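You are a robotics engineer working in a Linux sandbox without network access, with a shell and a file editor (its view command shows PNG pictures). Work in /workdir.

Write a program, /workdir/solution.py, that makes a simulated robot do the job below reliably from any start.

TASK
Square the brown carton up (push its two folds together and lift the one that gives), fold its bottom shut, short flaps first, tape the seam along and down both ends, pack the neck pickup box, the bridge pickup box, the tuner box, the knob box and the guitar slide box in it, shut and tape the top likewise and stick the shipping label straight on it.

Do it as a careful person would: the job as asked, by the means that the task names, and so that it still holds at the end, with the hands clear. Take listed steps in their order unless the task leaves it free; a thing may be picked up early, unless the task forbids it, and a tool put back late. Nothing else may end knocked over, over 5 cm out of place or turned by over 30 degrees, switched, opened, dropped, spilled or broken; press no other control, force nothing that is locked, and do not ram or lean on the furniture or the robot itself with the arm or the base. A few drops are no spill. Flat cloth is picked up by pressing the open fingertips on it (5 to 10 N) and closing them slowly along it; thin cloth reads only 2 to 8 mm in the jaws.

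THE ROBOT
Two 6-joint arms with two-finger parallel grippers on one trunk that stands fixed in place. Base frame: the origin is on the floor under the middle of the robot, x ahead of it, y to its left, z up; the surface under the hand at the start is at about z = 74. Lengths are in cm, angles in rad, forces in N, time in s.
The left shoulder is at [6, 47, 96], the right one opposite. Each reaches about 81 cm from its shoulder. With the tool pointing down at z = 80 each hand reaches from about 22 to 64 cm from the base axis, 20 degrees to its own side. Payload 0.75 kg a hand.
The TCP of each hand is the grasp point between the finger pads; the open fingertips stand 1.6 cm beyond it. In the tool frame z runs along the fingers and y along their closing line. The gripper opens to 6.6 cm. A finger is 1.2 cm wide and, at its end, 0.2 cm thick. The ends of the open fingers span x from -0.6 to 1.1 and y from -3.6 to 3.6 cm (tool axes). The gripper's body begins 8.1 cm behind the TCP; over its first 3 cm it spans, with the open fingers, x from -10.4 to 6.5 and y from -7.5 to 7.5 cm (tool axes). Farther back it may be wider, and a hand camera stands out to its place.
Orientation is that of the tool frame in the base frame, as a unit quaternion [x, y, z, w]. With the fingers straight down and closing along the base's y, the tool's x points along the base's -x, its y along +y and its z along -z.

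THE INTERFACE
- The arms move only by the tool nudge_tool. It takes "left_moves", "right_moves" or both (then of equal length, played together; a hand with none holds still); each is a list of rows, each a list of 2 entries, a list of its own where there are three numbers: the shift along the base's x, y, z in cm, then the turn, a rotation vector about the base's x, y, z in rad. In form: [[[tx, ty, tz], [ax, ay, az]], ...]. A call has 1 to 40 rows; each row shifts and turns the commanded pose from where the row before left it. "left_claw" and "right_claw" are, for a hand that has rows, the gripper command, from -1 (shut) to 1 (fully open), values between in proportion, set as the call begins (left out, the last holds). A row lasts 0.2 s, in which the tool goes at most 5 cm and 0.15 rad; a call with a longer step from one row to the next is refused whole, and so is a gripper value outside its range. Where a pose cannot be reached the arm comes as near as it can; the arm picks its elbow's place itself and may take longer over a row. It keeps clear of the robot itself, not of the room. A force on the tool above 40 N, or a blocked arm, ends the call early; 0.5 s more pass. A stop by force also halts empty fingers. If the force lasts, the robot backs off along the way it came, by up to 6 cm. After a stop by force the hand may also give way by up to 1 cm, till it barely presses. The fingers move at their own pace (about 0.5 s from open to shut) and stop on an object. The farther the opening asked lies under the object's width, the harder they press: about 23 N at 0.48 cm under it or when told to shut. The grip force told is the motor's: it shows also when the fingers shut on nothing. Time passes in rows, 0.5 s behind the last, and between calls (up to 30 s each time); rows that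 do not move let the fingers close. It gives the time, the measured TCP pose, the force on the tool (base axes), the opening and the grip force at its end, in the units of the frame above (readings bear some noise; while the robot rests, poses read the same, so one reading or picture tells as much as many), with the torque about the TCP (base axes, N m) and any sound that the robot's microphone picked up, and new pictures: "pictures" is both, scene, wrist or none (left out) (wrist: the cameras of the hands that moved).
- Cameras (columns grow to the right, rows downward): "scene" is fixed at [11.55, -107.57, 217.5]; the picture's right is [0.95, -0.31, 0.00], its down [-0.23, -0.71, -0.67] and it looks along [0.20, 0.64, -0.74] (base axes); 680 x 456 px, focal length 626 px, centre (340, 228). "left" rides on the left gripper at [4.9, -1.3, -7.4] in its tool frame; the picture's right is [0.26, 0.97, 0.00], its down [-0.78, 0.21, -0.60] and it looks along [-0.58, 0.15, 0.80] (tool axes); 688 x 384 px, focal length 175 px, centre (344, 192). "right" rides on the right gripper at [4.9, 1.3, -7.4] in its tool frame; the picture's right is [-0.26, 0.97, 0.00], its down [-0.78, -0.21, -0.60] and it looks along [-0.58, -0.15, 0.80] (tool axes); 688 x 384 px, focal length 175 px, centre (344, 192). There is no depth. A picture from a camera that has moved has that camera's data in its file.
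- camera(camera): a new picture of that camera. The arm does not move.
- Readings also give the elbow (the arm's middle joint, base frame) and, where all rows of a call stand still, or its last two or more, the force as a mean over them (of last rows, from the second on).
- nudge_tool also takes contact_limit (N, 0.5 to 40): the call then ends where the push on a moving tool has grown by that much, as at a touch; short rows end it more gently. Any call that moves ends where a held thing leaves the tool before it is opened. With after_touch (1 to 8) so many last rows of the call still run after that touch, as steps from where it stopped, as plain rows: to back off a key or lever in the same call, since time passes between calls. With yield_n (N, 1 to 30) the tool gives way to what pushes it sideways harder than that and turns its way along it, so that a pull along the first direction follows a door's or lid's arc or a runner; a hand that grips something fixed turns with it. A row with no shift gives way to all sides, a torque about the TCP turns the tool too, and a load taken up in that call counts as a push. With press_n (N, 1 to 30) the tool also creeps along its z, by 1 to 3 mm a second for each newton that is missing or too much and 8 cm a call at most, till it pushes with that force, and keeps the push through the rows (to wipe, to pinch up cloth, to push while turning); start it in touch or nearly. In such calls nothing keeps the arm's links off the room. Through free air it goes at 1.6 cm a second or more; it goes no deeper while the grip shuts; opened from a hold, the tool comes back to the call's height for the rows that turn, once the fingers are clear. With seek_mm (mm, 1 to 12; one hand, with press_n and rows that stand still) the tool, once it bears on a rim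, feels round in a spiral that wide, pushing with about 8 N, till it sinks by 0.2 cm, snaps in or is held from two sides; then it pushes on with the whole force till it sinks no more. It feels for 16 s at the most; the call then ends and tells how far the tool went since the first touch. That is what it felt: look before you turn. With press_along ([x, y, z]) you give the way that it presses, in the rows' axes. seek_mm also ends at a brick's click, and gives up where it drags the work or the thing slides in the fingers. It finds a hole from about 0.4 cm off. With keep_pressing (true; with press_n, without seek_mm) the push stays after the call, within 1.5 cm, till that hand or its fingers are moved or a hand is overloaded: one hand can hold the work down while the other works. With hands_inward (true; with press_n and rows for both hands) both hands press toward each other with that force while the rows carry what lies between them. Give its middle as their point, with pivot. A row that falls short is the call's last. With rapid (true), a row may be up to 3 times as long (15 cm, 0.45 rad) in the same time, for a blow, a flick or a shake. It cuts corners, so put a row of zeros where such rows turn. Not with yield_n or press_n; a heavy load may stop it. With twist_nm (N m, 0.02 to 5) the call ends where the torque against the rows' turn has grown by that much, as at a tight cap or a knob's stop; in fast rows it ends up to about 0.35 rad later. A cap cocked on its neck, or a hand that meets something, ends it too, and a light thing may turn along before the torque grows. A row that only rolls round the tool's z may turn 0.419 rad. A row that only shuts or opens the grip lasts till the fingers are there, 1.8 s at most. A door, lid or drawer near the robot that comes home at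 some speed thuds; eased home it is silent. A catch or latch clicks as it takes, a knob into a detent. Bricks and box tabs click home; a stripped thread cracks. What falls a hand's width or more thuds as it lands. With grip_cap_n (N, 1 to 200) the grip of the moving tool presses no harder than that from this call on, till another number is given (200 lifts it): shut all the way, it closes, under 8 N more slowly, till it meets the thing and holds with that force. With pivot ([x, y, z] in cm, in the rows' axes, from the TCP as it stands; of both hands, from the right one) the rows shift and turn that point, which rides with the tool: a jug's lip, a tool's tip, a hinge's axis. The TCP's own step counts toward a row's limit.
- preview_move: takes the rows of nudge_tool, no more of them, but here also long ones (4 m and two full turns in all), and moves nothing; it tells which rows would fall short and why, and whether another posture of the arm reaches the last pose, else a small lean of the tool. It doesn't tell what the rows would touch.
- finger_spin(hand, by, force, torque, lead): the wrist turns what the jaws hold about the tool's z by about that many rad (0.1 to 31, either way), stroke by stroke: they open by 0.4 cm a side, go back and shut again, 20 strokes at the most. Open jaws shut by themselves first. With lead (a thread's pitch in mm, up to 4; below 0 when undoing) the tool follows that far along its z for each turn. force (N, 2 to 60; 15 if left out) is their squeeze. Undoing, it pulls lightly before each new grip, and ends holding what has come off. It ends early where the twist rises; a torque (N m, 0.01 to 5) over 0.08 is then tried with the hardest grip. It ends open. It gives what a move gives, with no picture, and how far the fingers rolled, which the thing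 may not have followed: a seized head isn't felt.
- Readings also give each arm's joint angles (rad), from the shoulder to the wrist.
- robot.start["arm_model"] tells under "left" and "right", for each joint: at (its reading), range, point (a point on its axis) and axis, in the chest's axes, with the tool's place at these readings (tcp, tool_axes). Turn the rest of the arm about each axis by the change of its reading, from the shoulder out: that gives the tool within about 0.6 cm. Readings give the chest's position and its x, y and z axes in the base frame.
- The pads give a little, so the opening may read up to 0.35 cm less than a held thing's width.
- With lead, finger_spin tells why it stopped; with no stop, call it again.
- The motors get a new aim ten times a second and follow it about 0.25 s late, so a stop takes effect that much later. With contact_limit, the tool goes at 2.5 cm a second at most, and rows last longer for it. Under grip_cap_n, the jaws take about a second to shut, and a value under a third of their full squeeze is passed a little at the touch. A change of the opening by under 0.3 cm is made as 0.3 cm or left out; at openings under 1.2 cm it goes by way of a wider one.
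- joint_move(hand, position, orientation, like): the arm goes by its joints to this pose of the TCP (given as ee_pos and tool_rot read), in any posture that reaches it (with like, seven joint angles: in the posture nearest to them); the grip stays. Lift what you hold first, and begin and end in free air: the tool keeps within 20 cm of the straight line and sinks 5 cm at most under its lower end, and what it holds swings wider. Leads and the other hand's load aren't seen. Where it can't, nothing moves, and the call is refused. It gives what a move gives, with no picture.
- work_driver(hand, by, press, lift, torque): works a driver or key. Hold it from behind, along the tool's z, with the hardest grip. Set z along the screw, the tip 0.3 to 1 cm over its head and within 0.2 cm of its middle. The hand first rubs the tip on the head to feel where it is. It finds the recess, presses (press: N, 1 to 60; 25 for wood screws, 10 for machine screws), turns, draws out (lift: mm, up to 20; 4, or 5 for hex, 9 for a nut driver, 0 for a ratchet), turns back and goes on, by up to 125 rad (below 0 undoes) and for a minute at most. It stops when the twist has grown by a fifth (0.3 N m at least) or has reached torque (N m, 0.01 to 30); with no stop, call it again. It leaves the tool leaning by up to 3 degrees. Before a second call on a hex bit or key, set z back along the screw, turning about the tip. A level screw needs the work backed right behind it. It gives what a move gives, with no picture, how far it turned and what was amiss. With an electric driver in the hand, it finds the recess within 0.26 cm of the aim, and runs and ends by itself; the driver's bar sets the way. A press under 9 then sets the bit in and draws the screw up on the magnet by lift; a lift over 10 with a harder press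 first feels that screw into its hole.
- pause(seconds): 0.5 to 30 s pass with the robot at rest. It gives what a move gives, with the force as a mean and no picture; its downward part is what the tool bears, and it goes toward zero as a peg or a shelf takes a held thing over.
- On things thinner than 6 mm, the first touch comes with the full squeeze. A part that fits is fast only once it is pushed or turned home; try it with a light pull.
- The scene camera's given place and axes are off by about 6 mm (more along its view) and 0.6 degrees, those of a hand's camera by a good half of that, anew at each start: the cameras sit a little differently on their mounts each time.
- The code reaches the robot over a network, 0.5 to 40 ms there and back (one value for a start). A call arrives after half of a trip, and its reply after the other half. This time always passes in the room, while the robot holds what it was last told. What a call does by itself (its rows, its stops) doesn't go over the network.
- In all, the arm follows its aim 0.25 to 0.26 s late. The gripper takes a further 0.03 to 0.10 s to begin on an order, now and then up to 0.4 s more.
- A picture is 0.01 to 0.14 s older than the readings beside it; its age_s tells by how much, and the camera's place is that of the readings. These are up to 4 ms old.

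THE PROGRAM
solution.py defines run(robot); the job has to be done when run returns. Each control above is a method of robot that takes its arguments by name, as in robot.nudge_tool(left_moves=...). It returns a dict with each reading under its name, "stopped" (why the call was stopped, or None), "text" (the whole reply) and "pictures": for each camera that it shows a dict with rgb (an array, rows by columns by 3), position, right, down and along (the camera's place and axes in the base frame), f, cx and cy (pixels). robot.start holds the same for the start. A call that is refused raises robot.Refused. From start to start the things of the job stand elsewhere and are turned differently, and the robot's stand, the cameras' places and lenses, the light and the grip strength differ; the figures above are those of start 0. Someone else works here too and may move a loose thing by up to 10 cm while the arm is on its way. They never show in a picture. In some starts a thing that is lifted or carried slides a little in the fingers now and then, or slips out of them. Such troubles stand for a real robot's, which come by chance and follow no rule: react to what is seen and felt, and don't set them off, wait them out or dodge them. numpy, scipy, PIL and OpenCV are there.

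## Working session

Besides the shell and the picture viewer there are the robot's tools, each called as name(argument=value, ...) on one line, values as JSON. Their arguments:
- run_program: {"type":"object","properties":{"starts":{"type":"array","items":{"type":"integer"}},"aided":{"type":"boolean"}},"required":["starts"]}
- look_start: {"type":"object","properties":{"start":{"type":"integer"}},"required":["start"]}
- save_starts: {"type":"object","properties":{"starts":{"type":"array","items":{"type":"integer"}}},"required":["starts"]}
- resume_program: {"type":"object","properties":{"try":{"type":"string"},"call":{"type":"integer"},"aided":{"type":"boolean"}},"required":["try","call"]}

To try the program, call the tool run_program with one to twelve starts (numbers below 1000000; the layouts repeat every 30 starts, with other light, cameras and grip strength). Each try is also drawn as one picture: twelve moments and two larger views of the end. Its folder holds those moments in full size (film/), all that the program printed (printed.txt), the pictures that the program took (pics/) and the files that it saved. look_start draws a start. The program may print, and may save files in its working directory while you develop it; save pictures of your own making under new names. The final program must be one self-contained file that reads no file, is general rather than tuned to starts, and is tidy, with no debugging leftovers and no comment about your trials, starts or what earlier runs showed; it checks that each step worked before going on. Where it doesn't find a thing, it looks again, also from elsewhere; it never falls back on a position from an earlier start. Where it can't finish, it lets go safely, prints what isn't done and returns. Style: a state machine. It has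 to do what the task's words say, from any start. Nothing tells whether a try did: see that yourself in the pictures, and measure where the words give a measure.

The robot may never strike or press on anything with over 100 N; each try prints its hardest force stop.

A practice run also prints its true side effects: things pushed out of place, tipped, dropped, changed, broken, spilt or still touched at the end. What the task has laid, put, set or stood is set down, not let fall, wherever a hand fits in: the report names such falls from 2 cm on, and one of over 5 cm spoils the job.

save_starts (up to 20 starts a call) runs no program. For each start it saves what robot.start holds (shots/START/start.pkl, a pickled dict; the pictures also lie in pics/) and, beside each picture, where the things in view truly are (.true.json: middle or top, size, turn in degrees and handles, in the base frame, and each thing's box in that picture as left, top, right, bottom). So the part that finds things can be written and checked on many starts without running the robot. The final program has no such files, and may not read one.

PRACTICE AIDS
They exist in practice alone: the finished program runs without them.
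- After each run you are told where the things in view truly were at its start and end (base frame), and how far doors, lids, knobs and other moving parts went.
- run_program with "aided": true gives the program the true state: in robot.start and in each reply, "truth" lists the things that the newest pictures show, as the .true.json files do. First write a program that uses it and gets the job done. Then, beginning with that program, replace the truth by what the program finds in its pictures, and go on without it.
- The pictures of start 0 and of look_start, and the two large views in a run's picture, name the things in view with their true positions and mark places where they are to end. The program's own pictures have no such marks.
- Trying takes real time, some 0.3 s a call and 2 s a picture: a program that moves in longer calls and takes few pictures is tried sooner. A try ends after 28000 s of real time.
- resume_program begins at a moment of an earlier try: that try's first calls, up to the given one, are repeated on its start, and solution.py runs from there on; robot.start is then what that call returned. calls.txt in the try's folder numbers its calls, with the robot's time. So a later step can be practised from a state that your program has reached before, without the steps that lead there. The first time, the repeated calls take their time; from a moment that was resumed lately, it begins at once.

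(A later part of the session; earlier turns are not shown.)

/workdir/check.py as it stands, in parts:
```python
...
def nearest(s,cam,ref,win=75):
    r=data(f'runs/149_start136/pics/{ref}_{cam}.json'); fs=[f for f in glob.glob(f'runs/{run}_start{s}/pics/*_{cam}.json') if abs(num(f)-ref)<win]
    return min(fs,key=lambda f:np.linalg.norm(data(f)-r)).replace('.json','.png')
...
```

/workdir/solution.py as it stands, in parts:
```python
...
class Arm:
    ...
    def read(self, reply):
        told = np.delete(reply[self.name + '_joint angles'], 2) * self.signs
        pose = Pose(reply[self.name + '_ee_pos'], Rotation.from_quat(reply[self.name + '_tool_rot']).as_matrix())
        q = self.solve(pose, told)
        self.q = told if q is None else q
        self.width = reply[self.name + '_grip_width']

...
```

View /workdir/v.png

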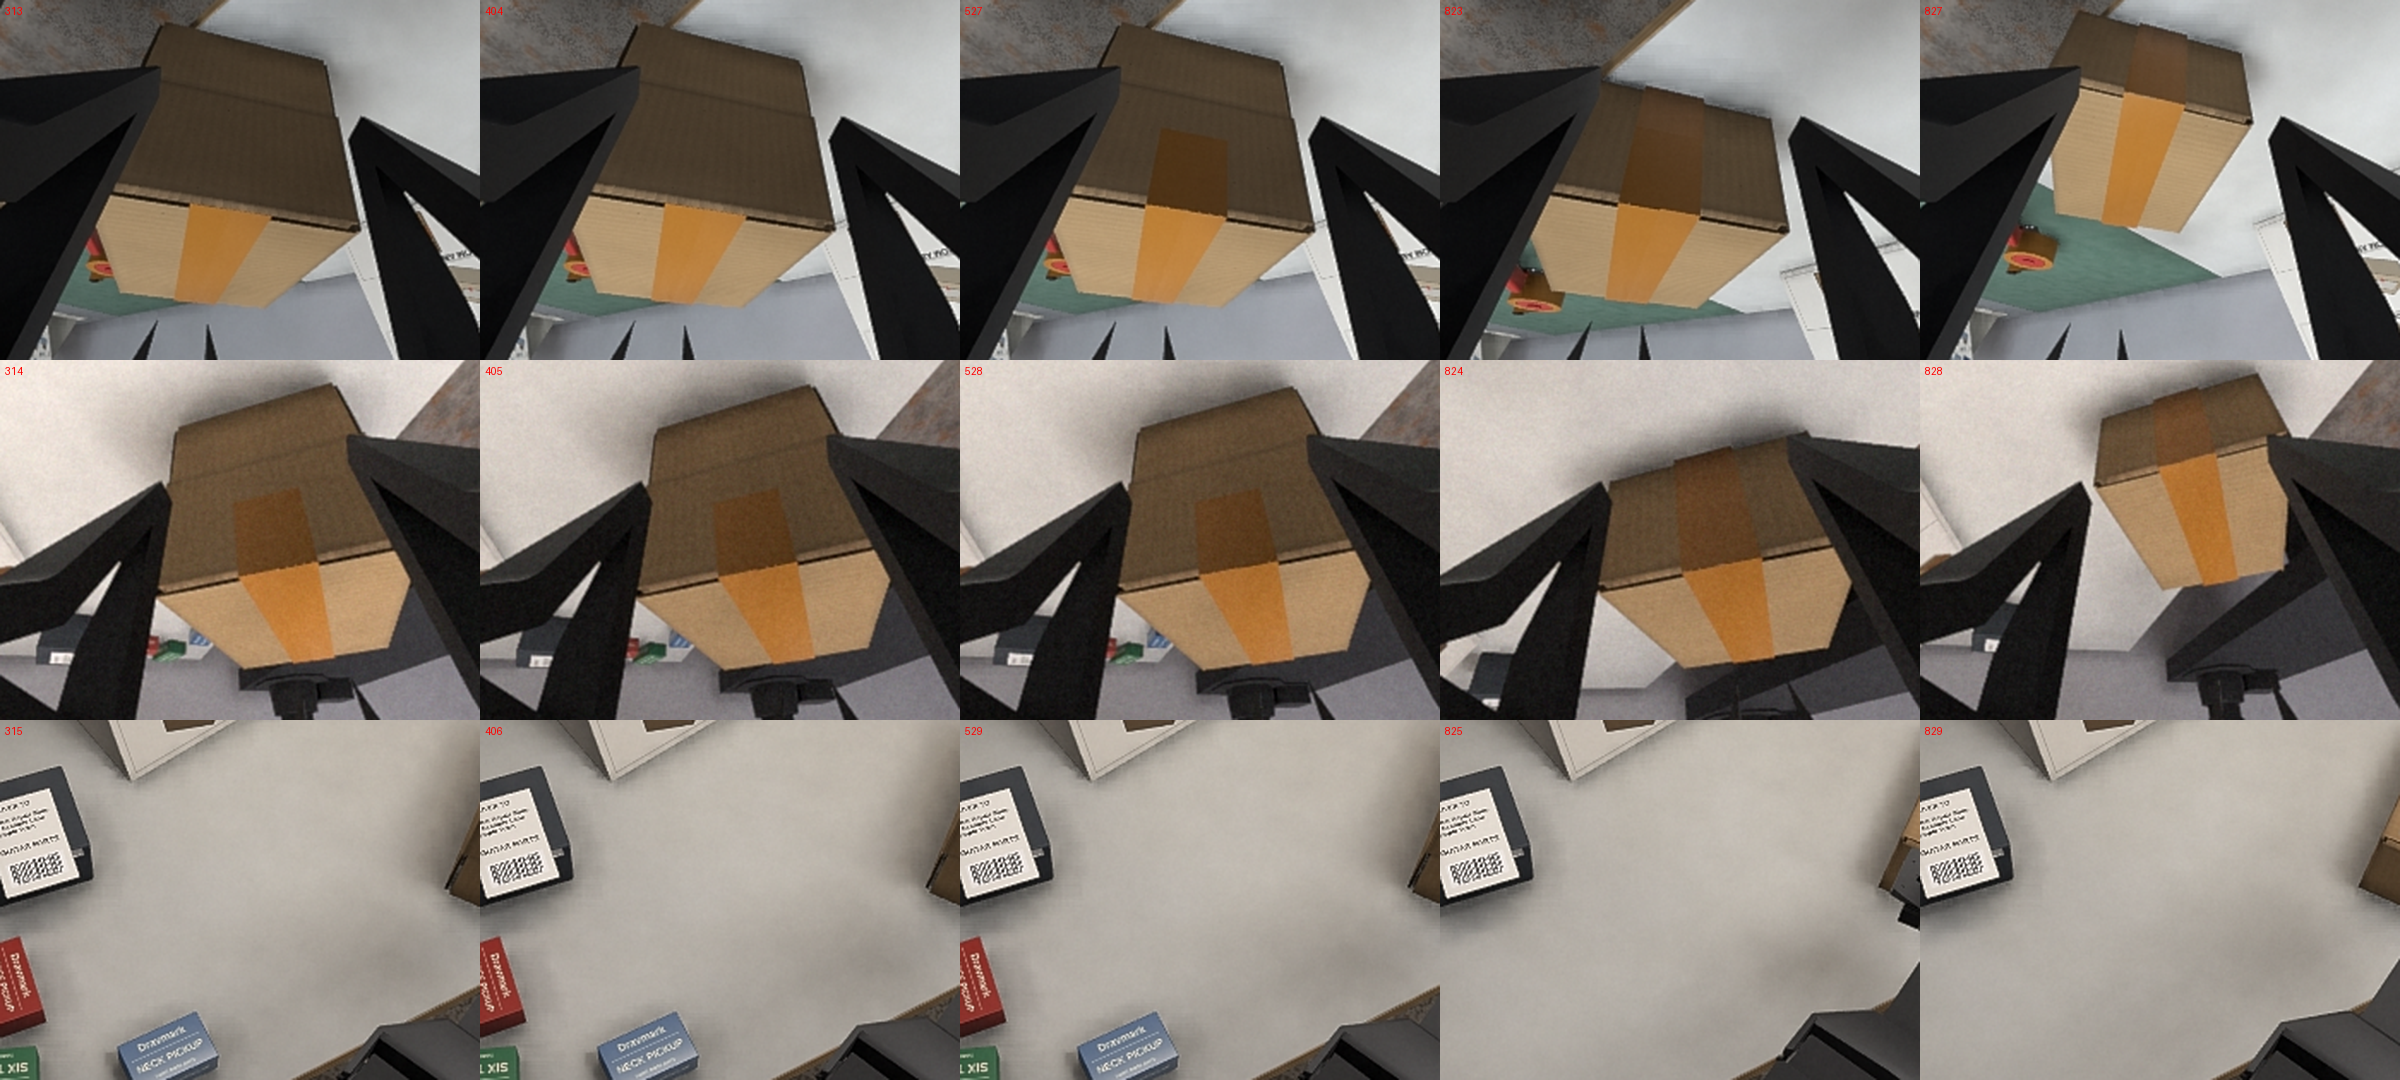

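View /workdir/runs/151_start150/film.png

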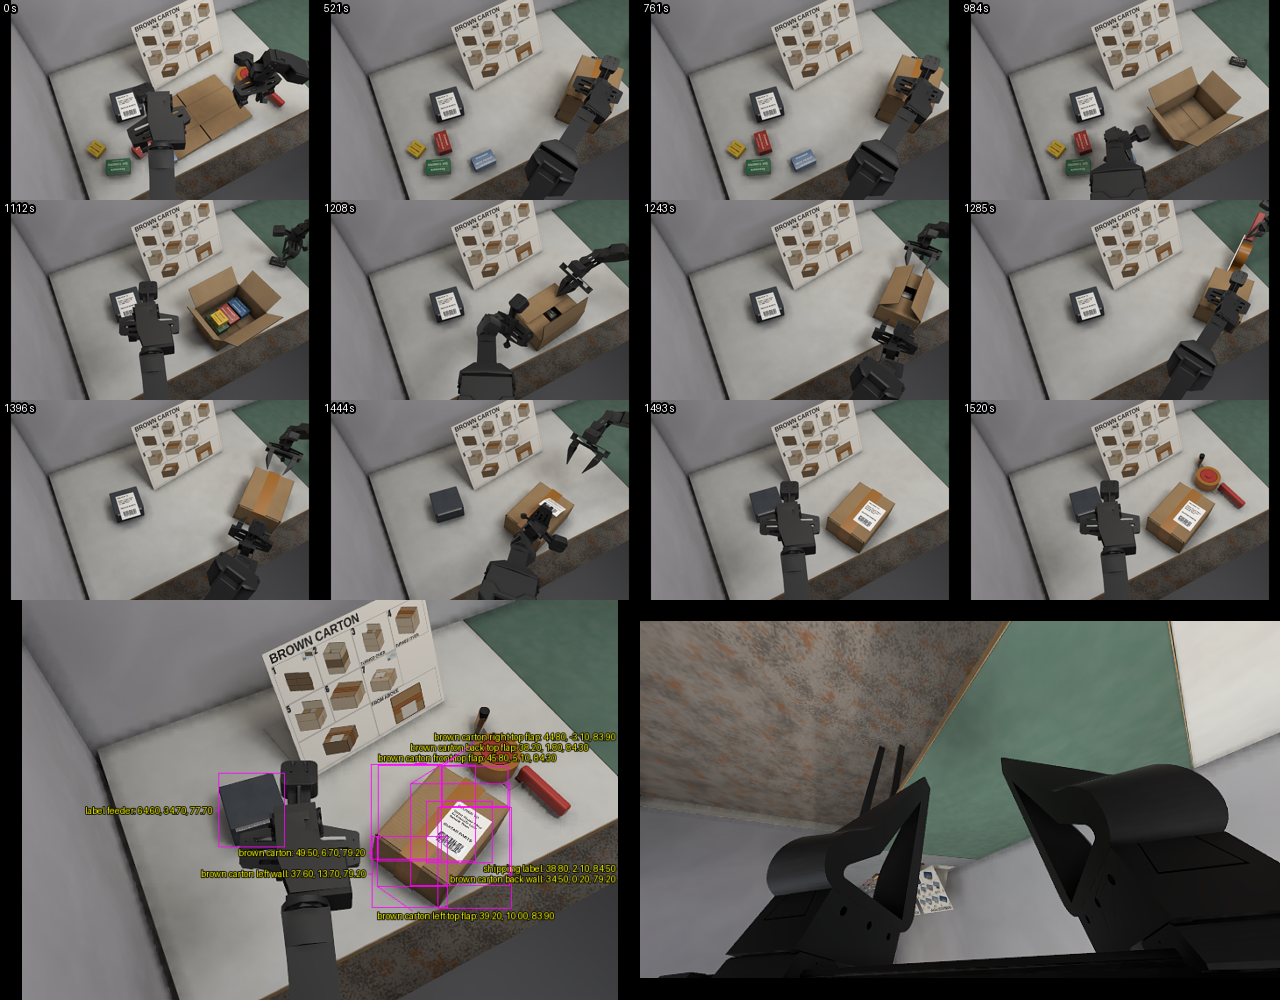

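```bash
cd /workdir && python3 - <<'E'
from PIL import Image
a,b=Image.open('va.png'),Image.open('vb.png'); W=Image.new('RGB',(2310,1500)); W.paste(a,(0,0)); W.paste(b.crop((0,0,330,1500)),(1980,0)); W.resize((1848,1200),Image.LANCZOS).save('v.png')
E
cmp solution.py runs/151_start150/solution.py && cmp solution.py runs/149_start136/solution.py && echo unchanged; grep -c . runs/1{49,50,51}_start*/printed.txt | grep -v ':0'; cat runs/1{49,50,51}_start*/printed.txt | cut -c1-90 | sort | uniq -c
```

```text
unchanged
runs/149_start137/printed.txt:1
runs/149_start141/printed.txt:1
runs/149_start142/printed.txt:1
runs/150_start154/printed.txt:1
runs/150_start158/printed.txt:2
runs/150_start159/printed.txt:1
runs/150_start162/printed.txt:1
runs/151_start148/printed.txt:1
runs/151_start150/printed.txt:4
      1 fold_bottom: the flaps are not folded in
      1 fold_top: the flaps are not folded in
      2 pack_boxes: stopped in row 3 (left hand): the held thing left the tool; the commanded pose
      1 square_up: the fingertips did not get between the layers
      2 square_up: the fold did not give
      1 tape_bottom: stopped in row 6 (right hand): the held thing left the tool; the commanded po
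      2 tape_bottom: the tape does not cover the seam and both ends
      1 tape_bottom: the tape gun is not to be seen in the hand
      1 tape_top: stopped in row 8 (right hand): the held thing left the tool; the commanded pose 
      1 tape_top: stopped in row 9 (right hand): the held thing left the tool; the commanded pose 
```

View /workdir/v.png

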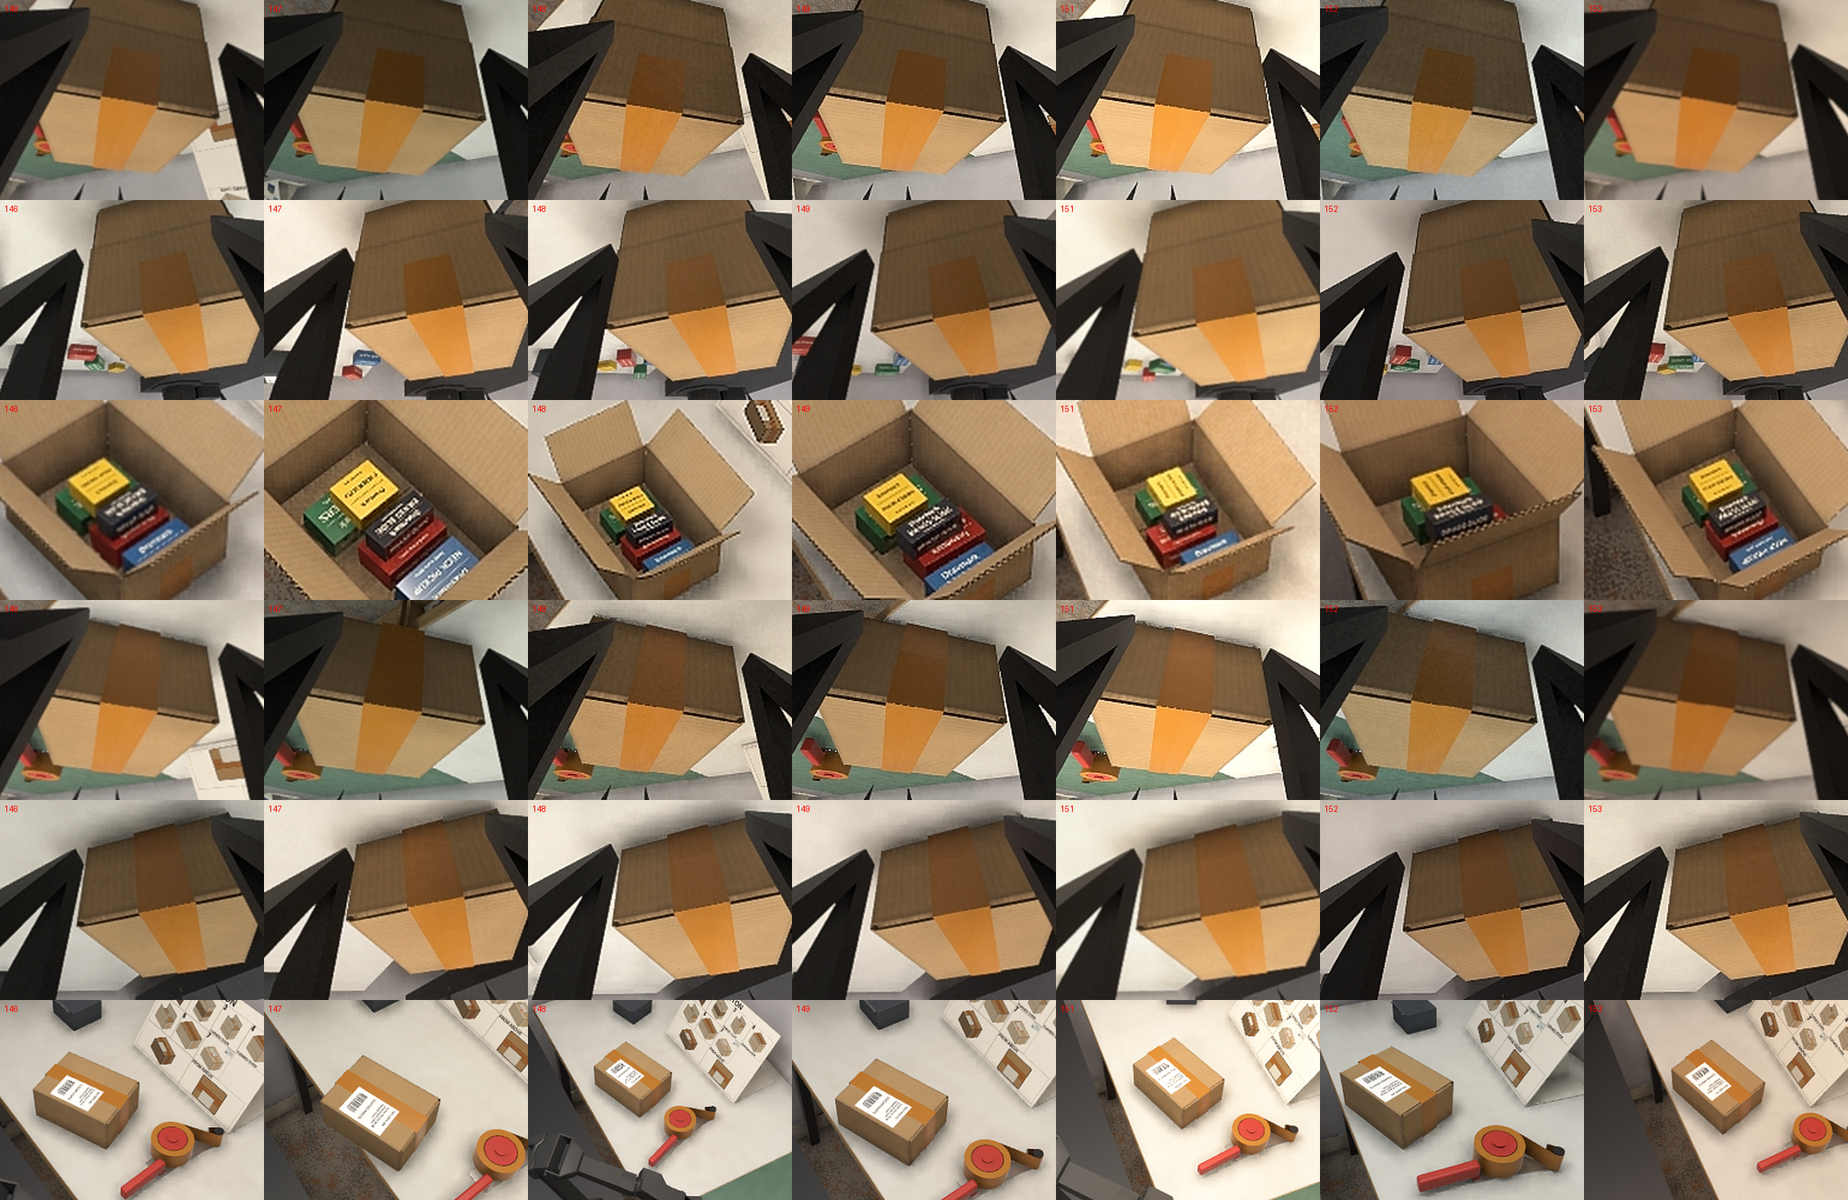

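```bash
cd /workdir && python3 - <<'E'
import sys; sys.argv=['x','151']
exec(open('check.py').read().split('w,h=330')[0])
Image.open(nearest(152,'left',459)).convert('RGB').crop((214,30,474,230)).resize((520,400),Image.LANCZOS).save('v.png')
E
python3 -m py_compile solution.py && cmp solution.py runs/151_start152/solution.py && echo final-is-the-tested-file
```

```text
final-is-the-tested-file
```

View /workdir/v.png

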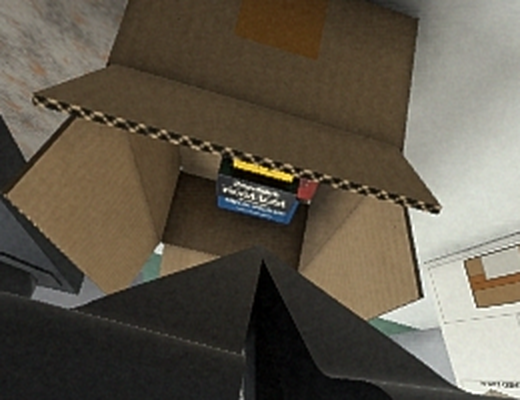

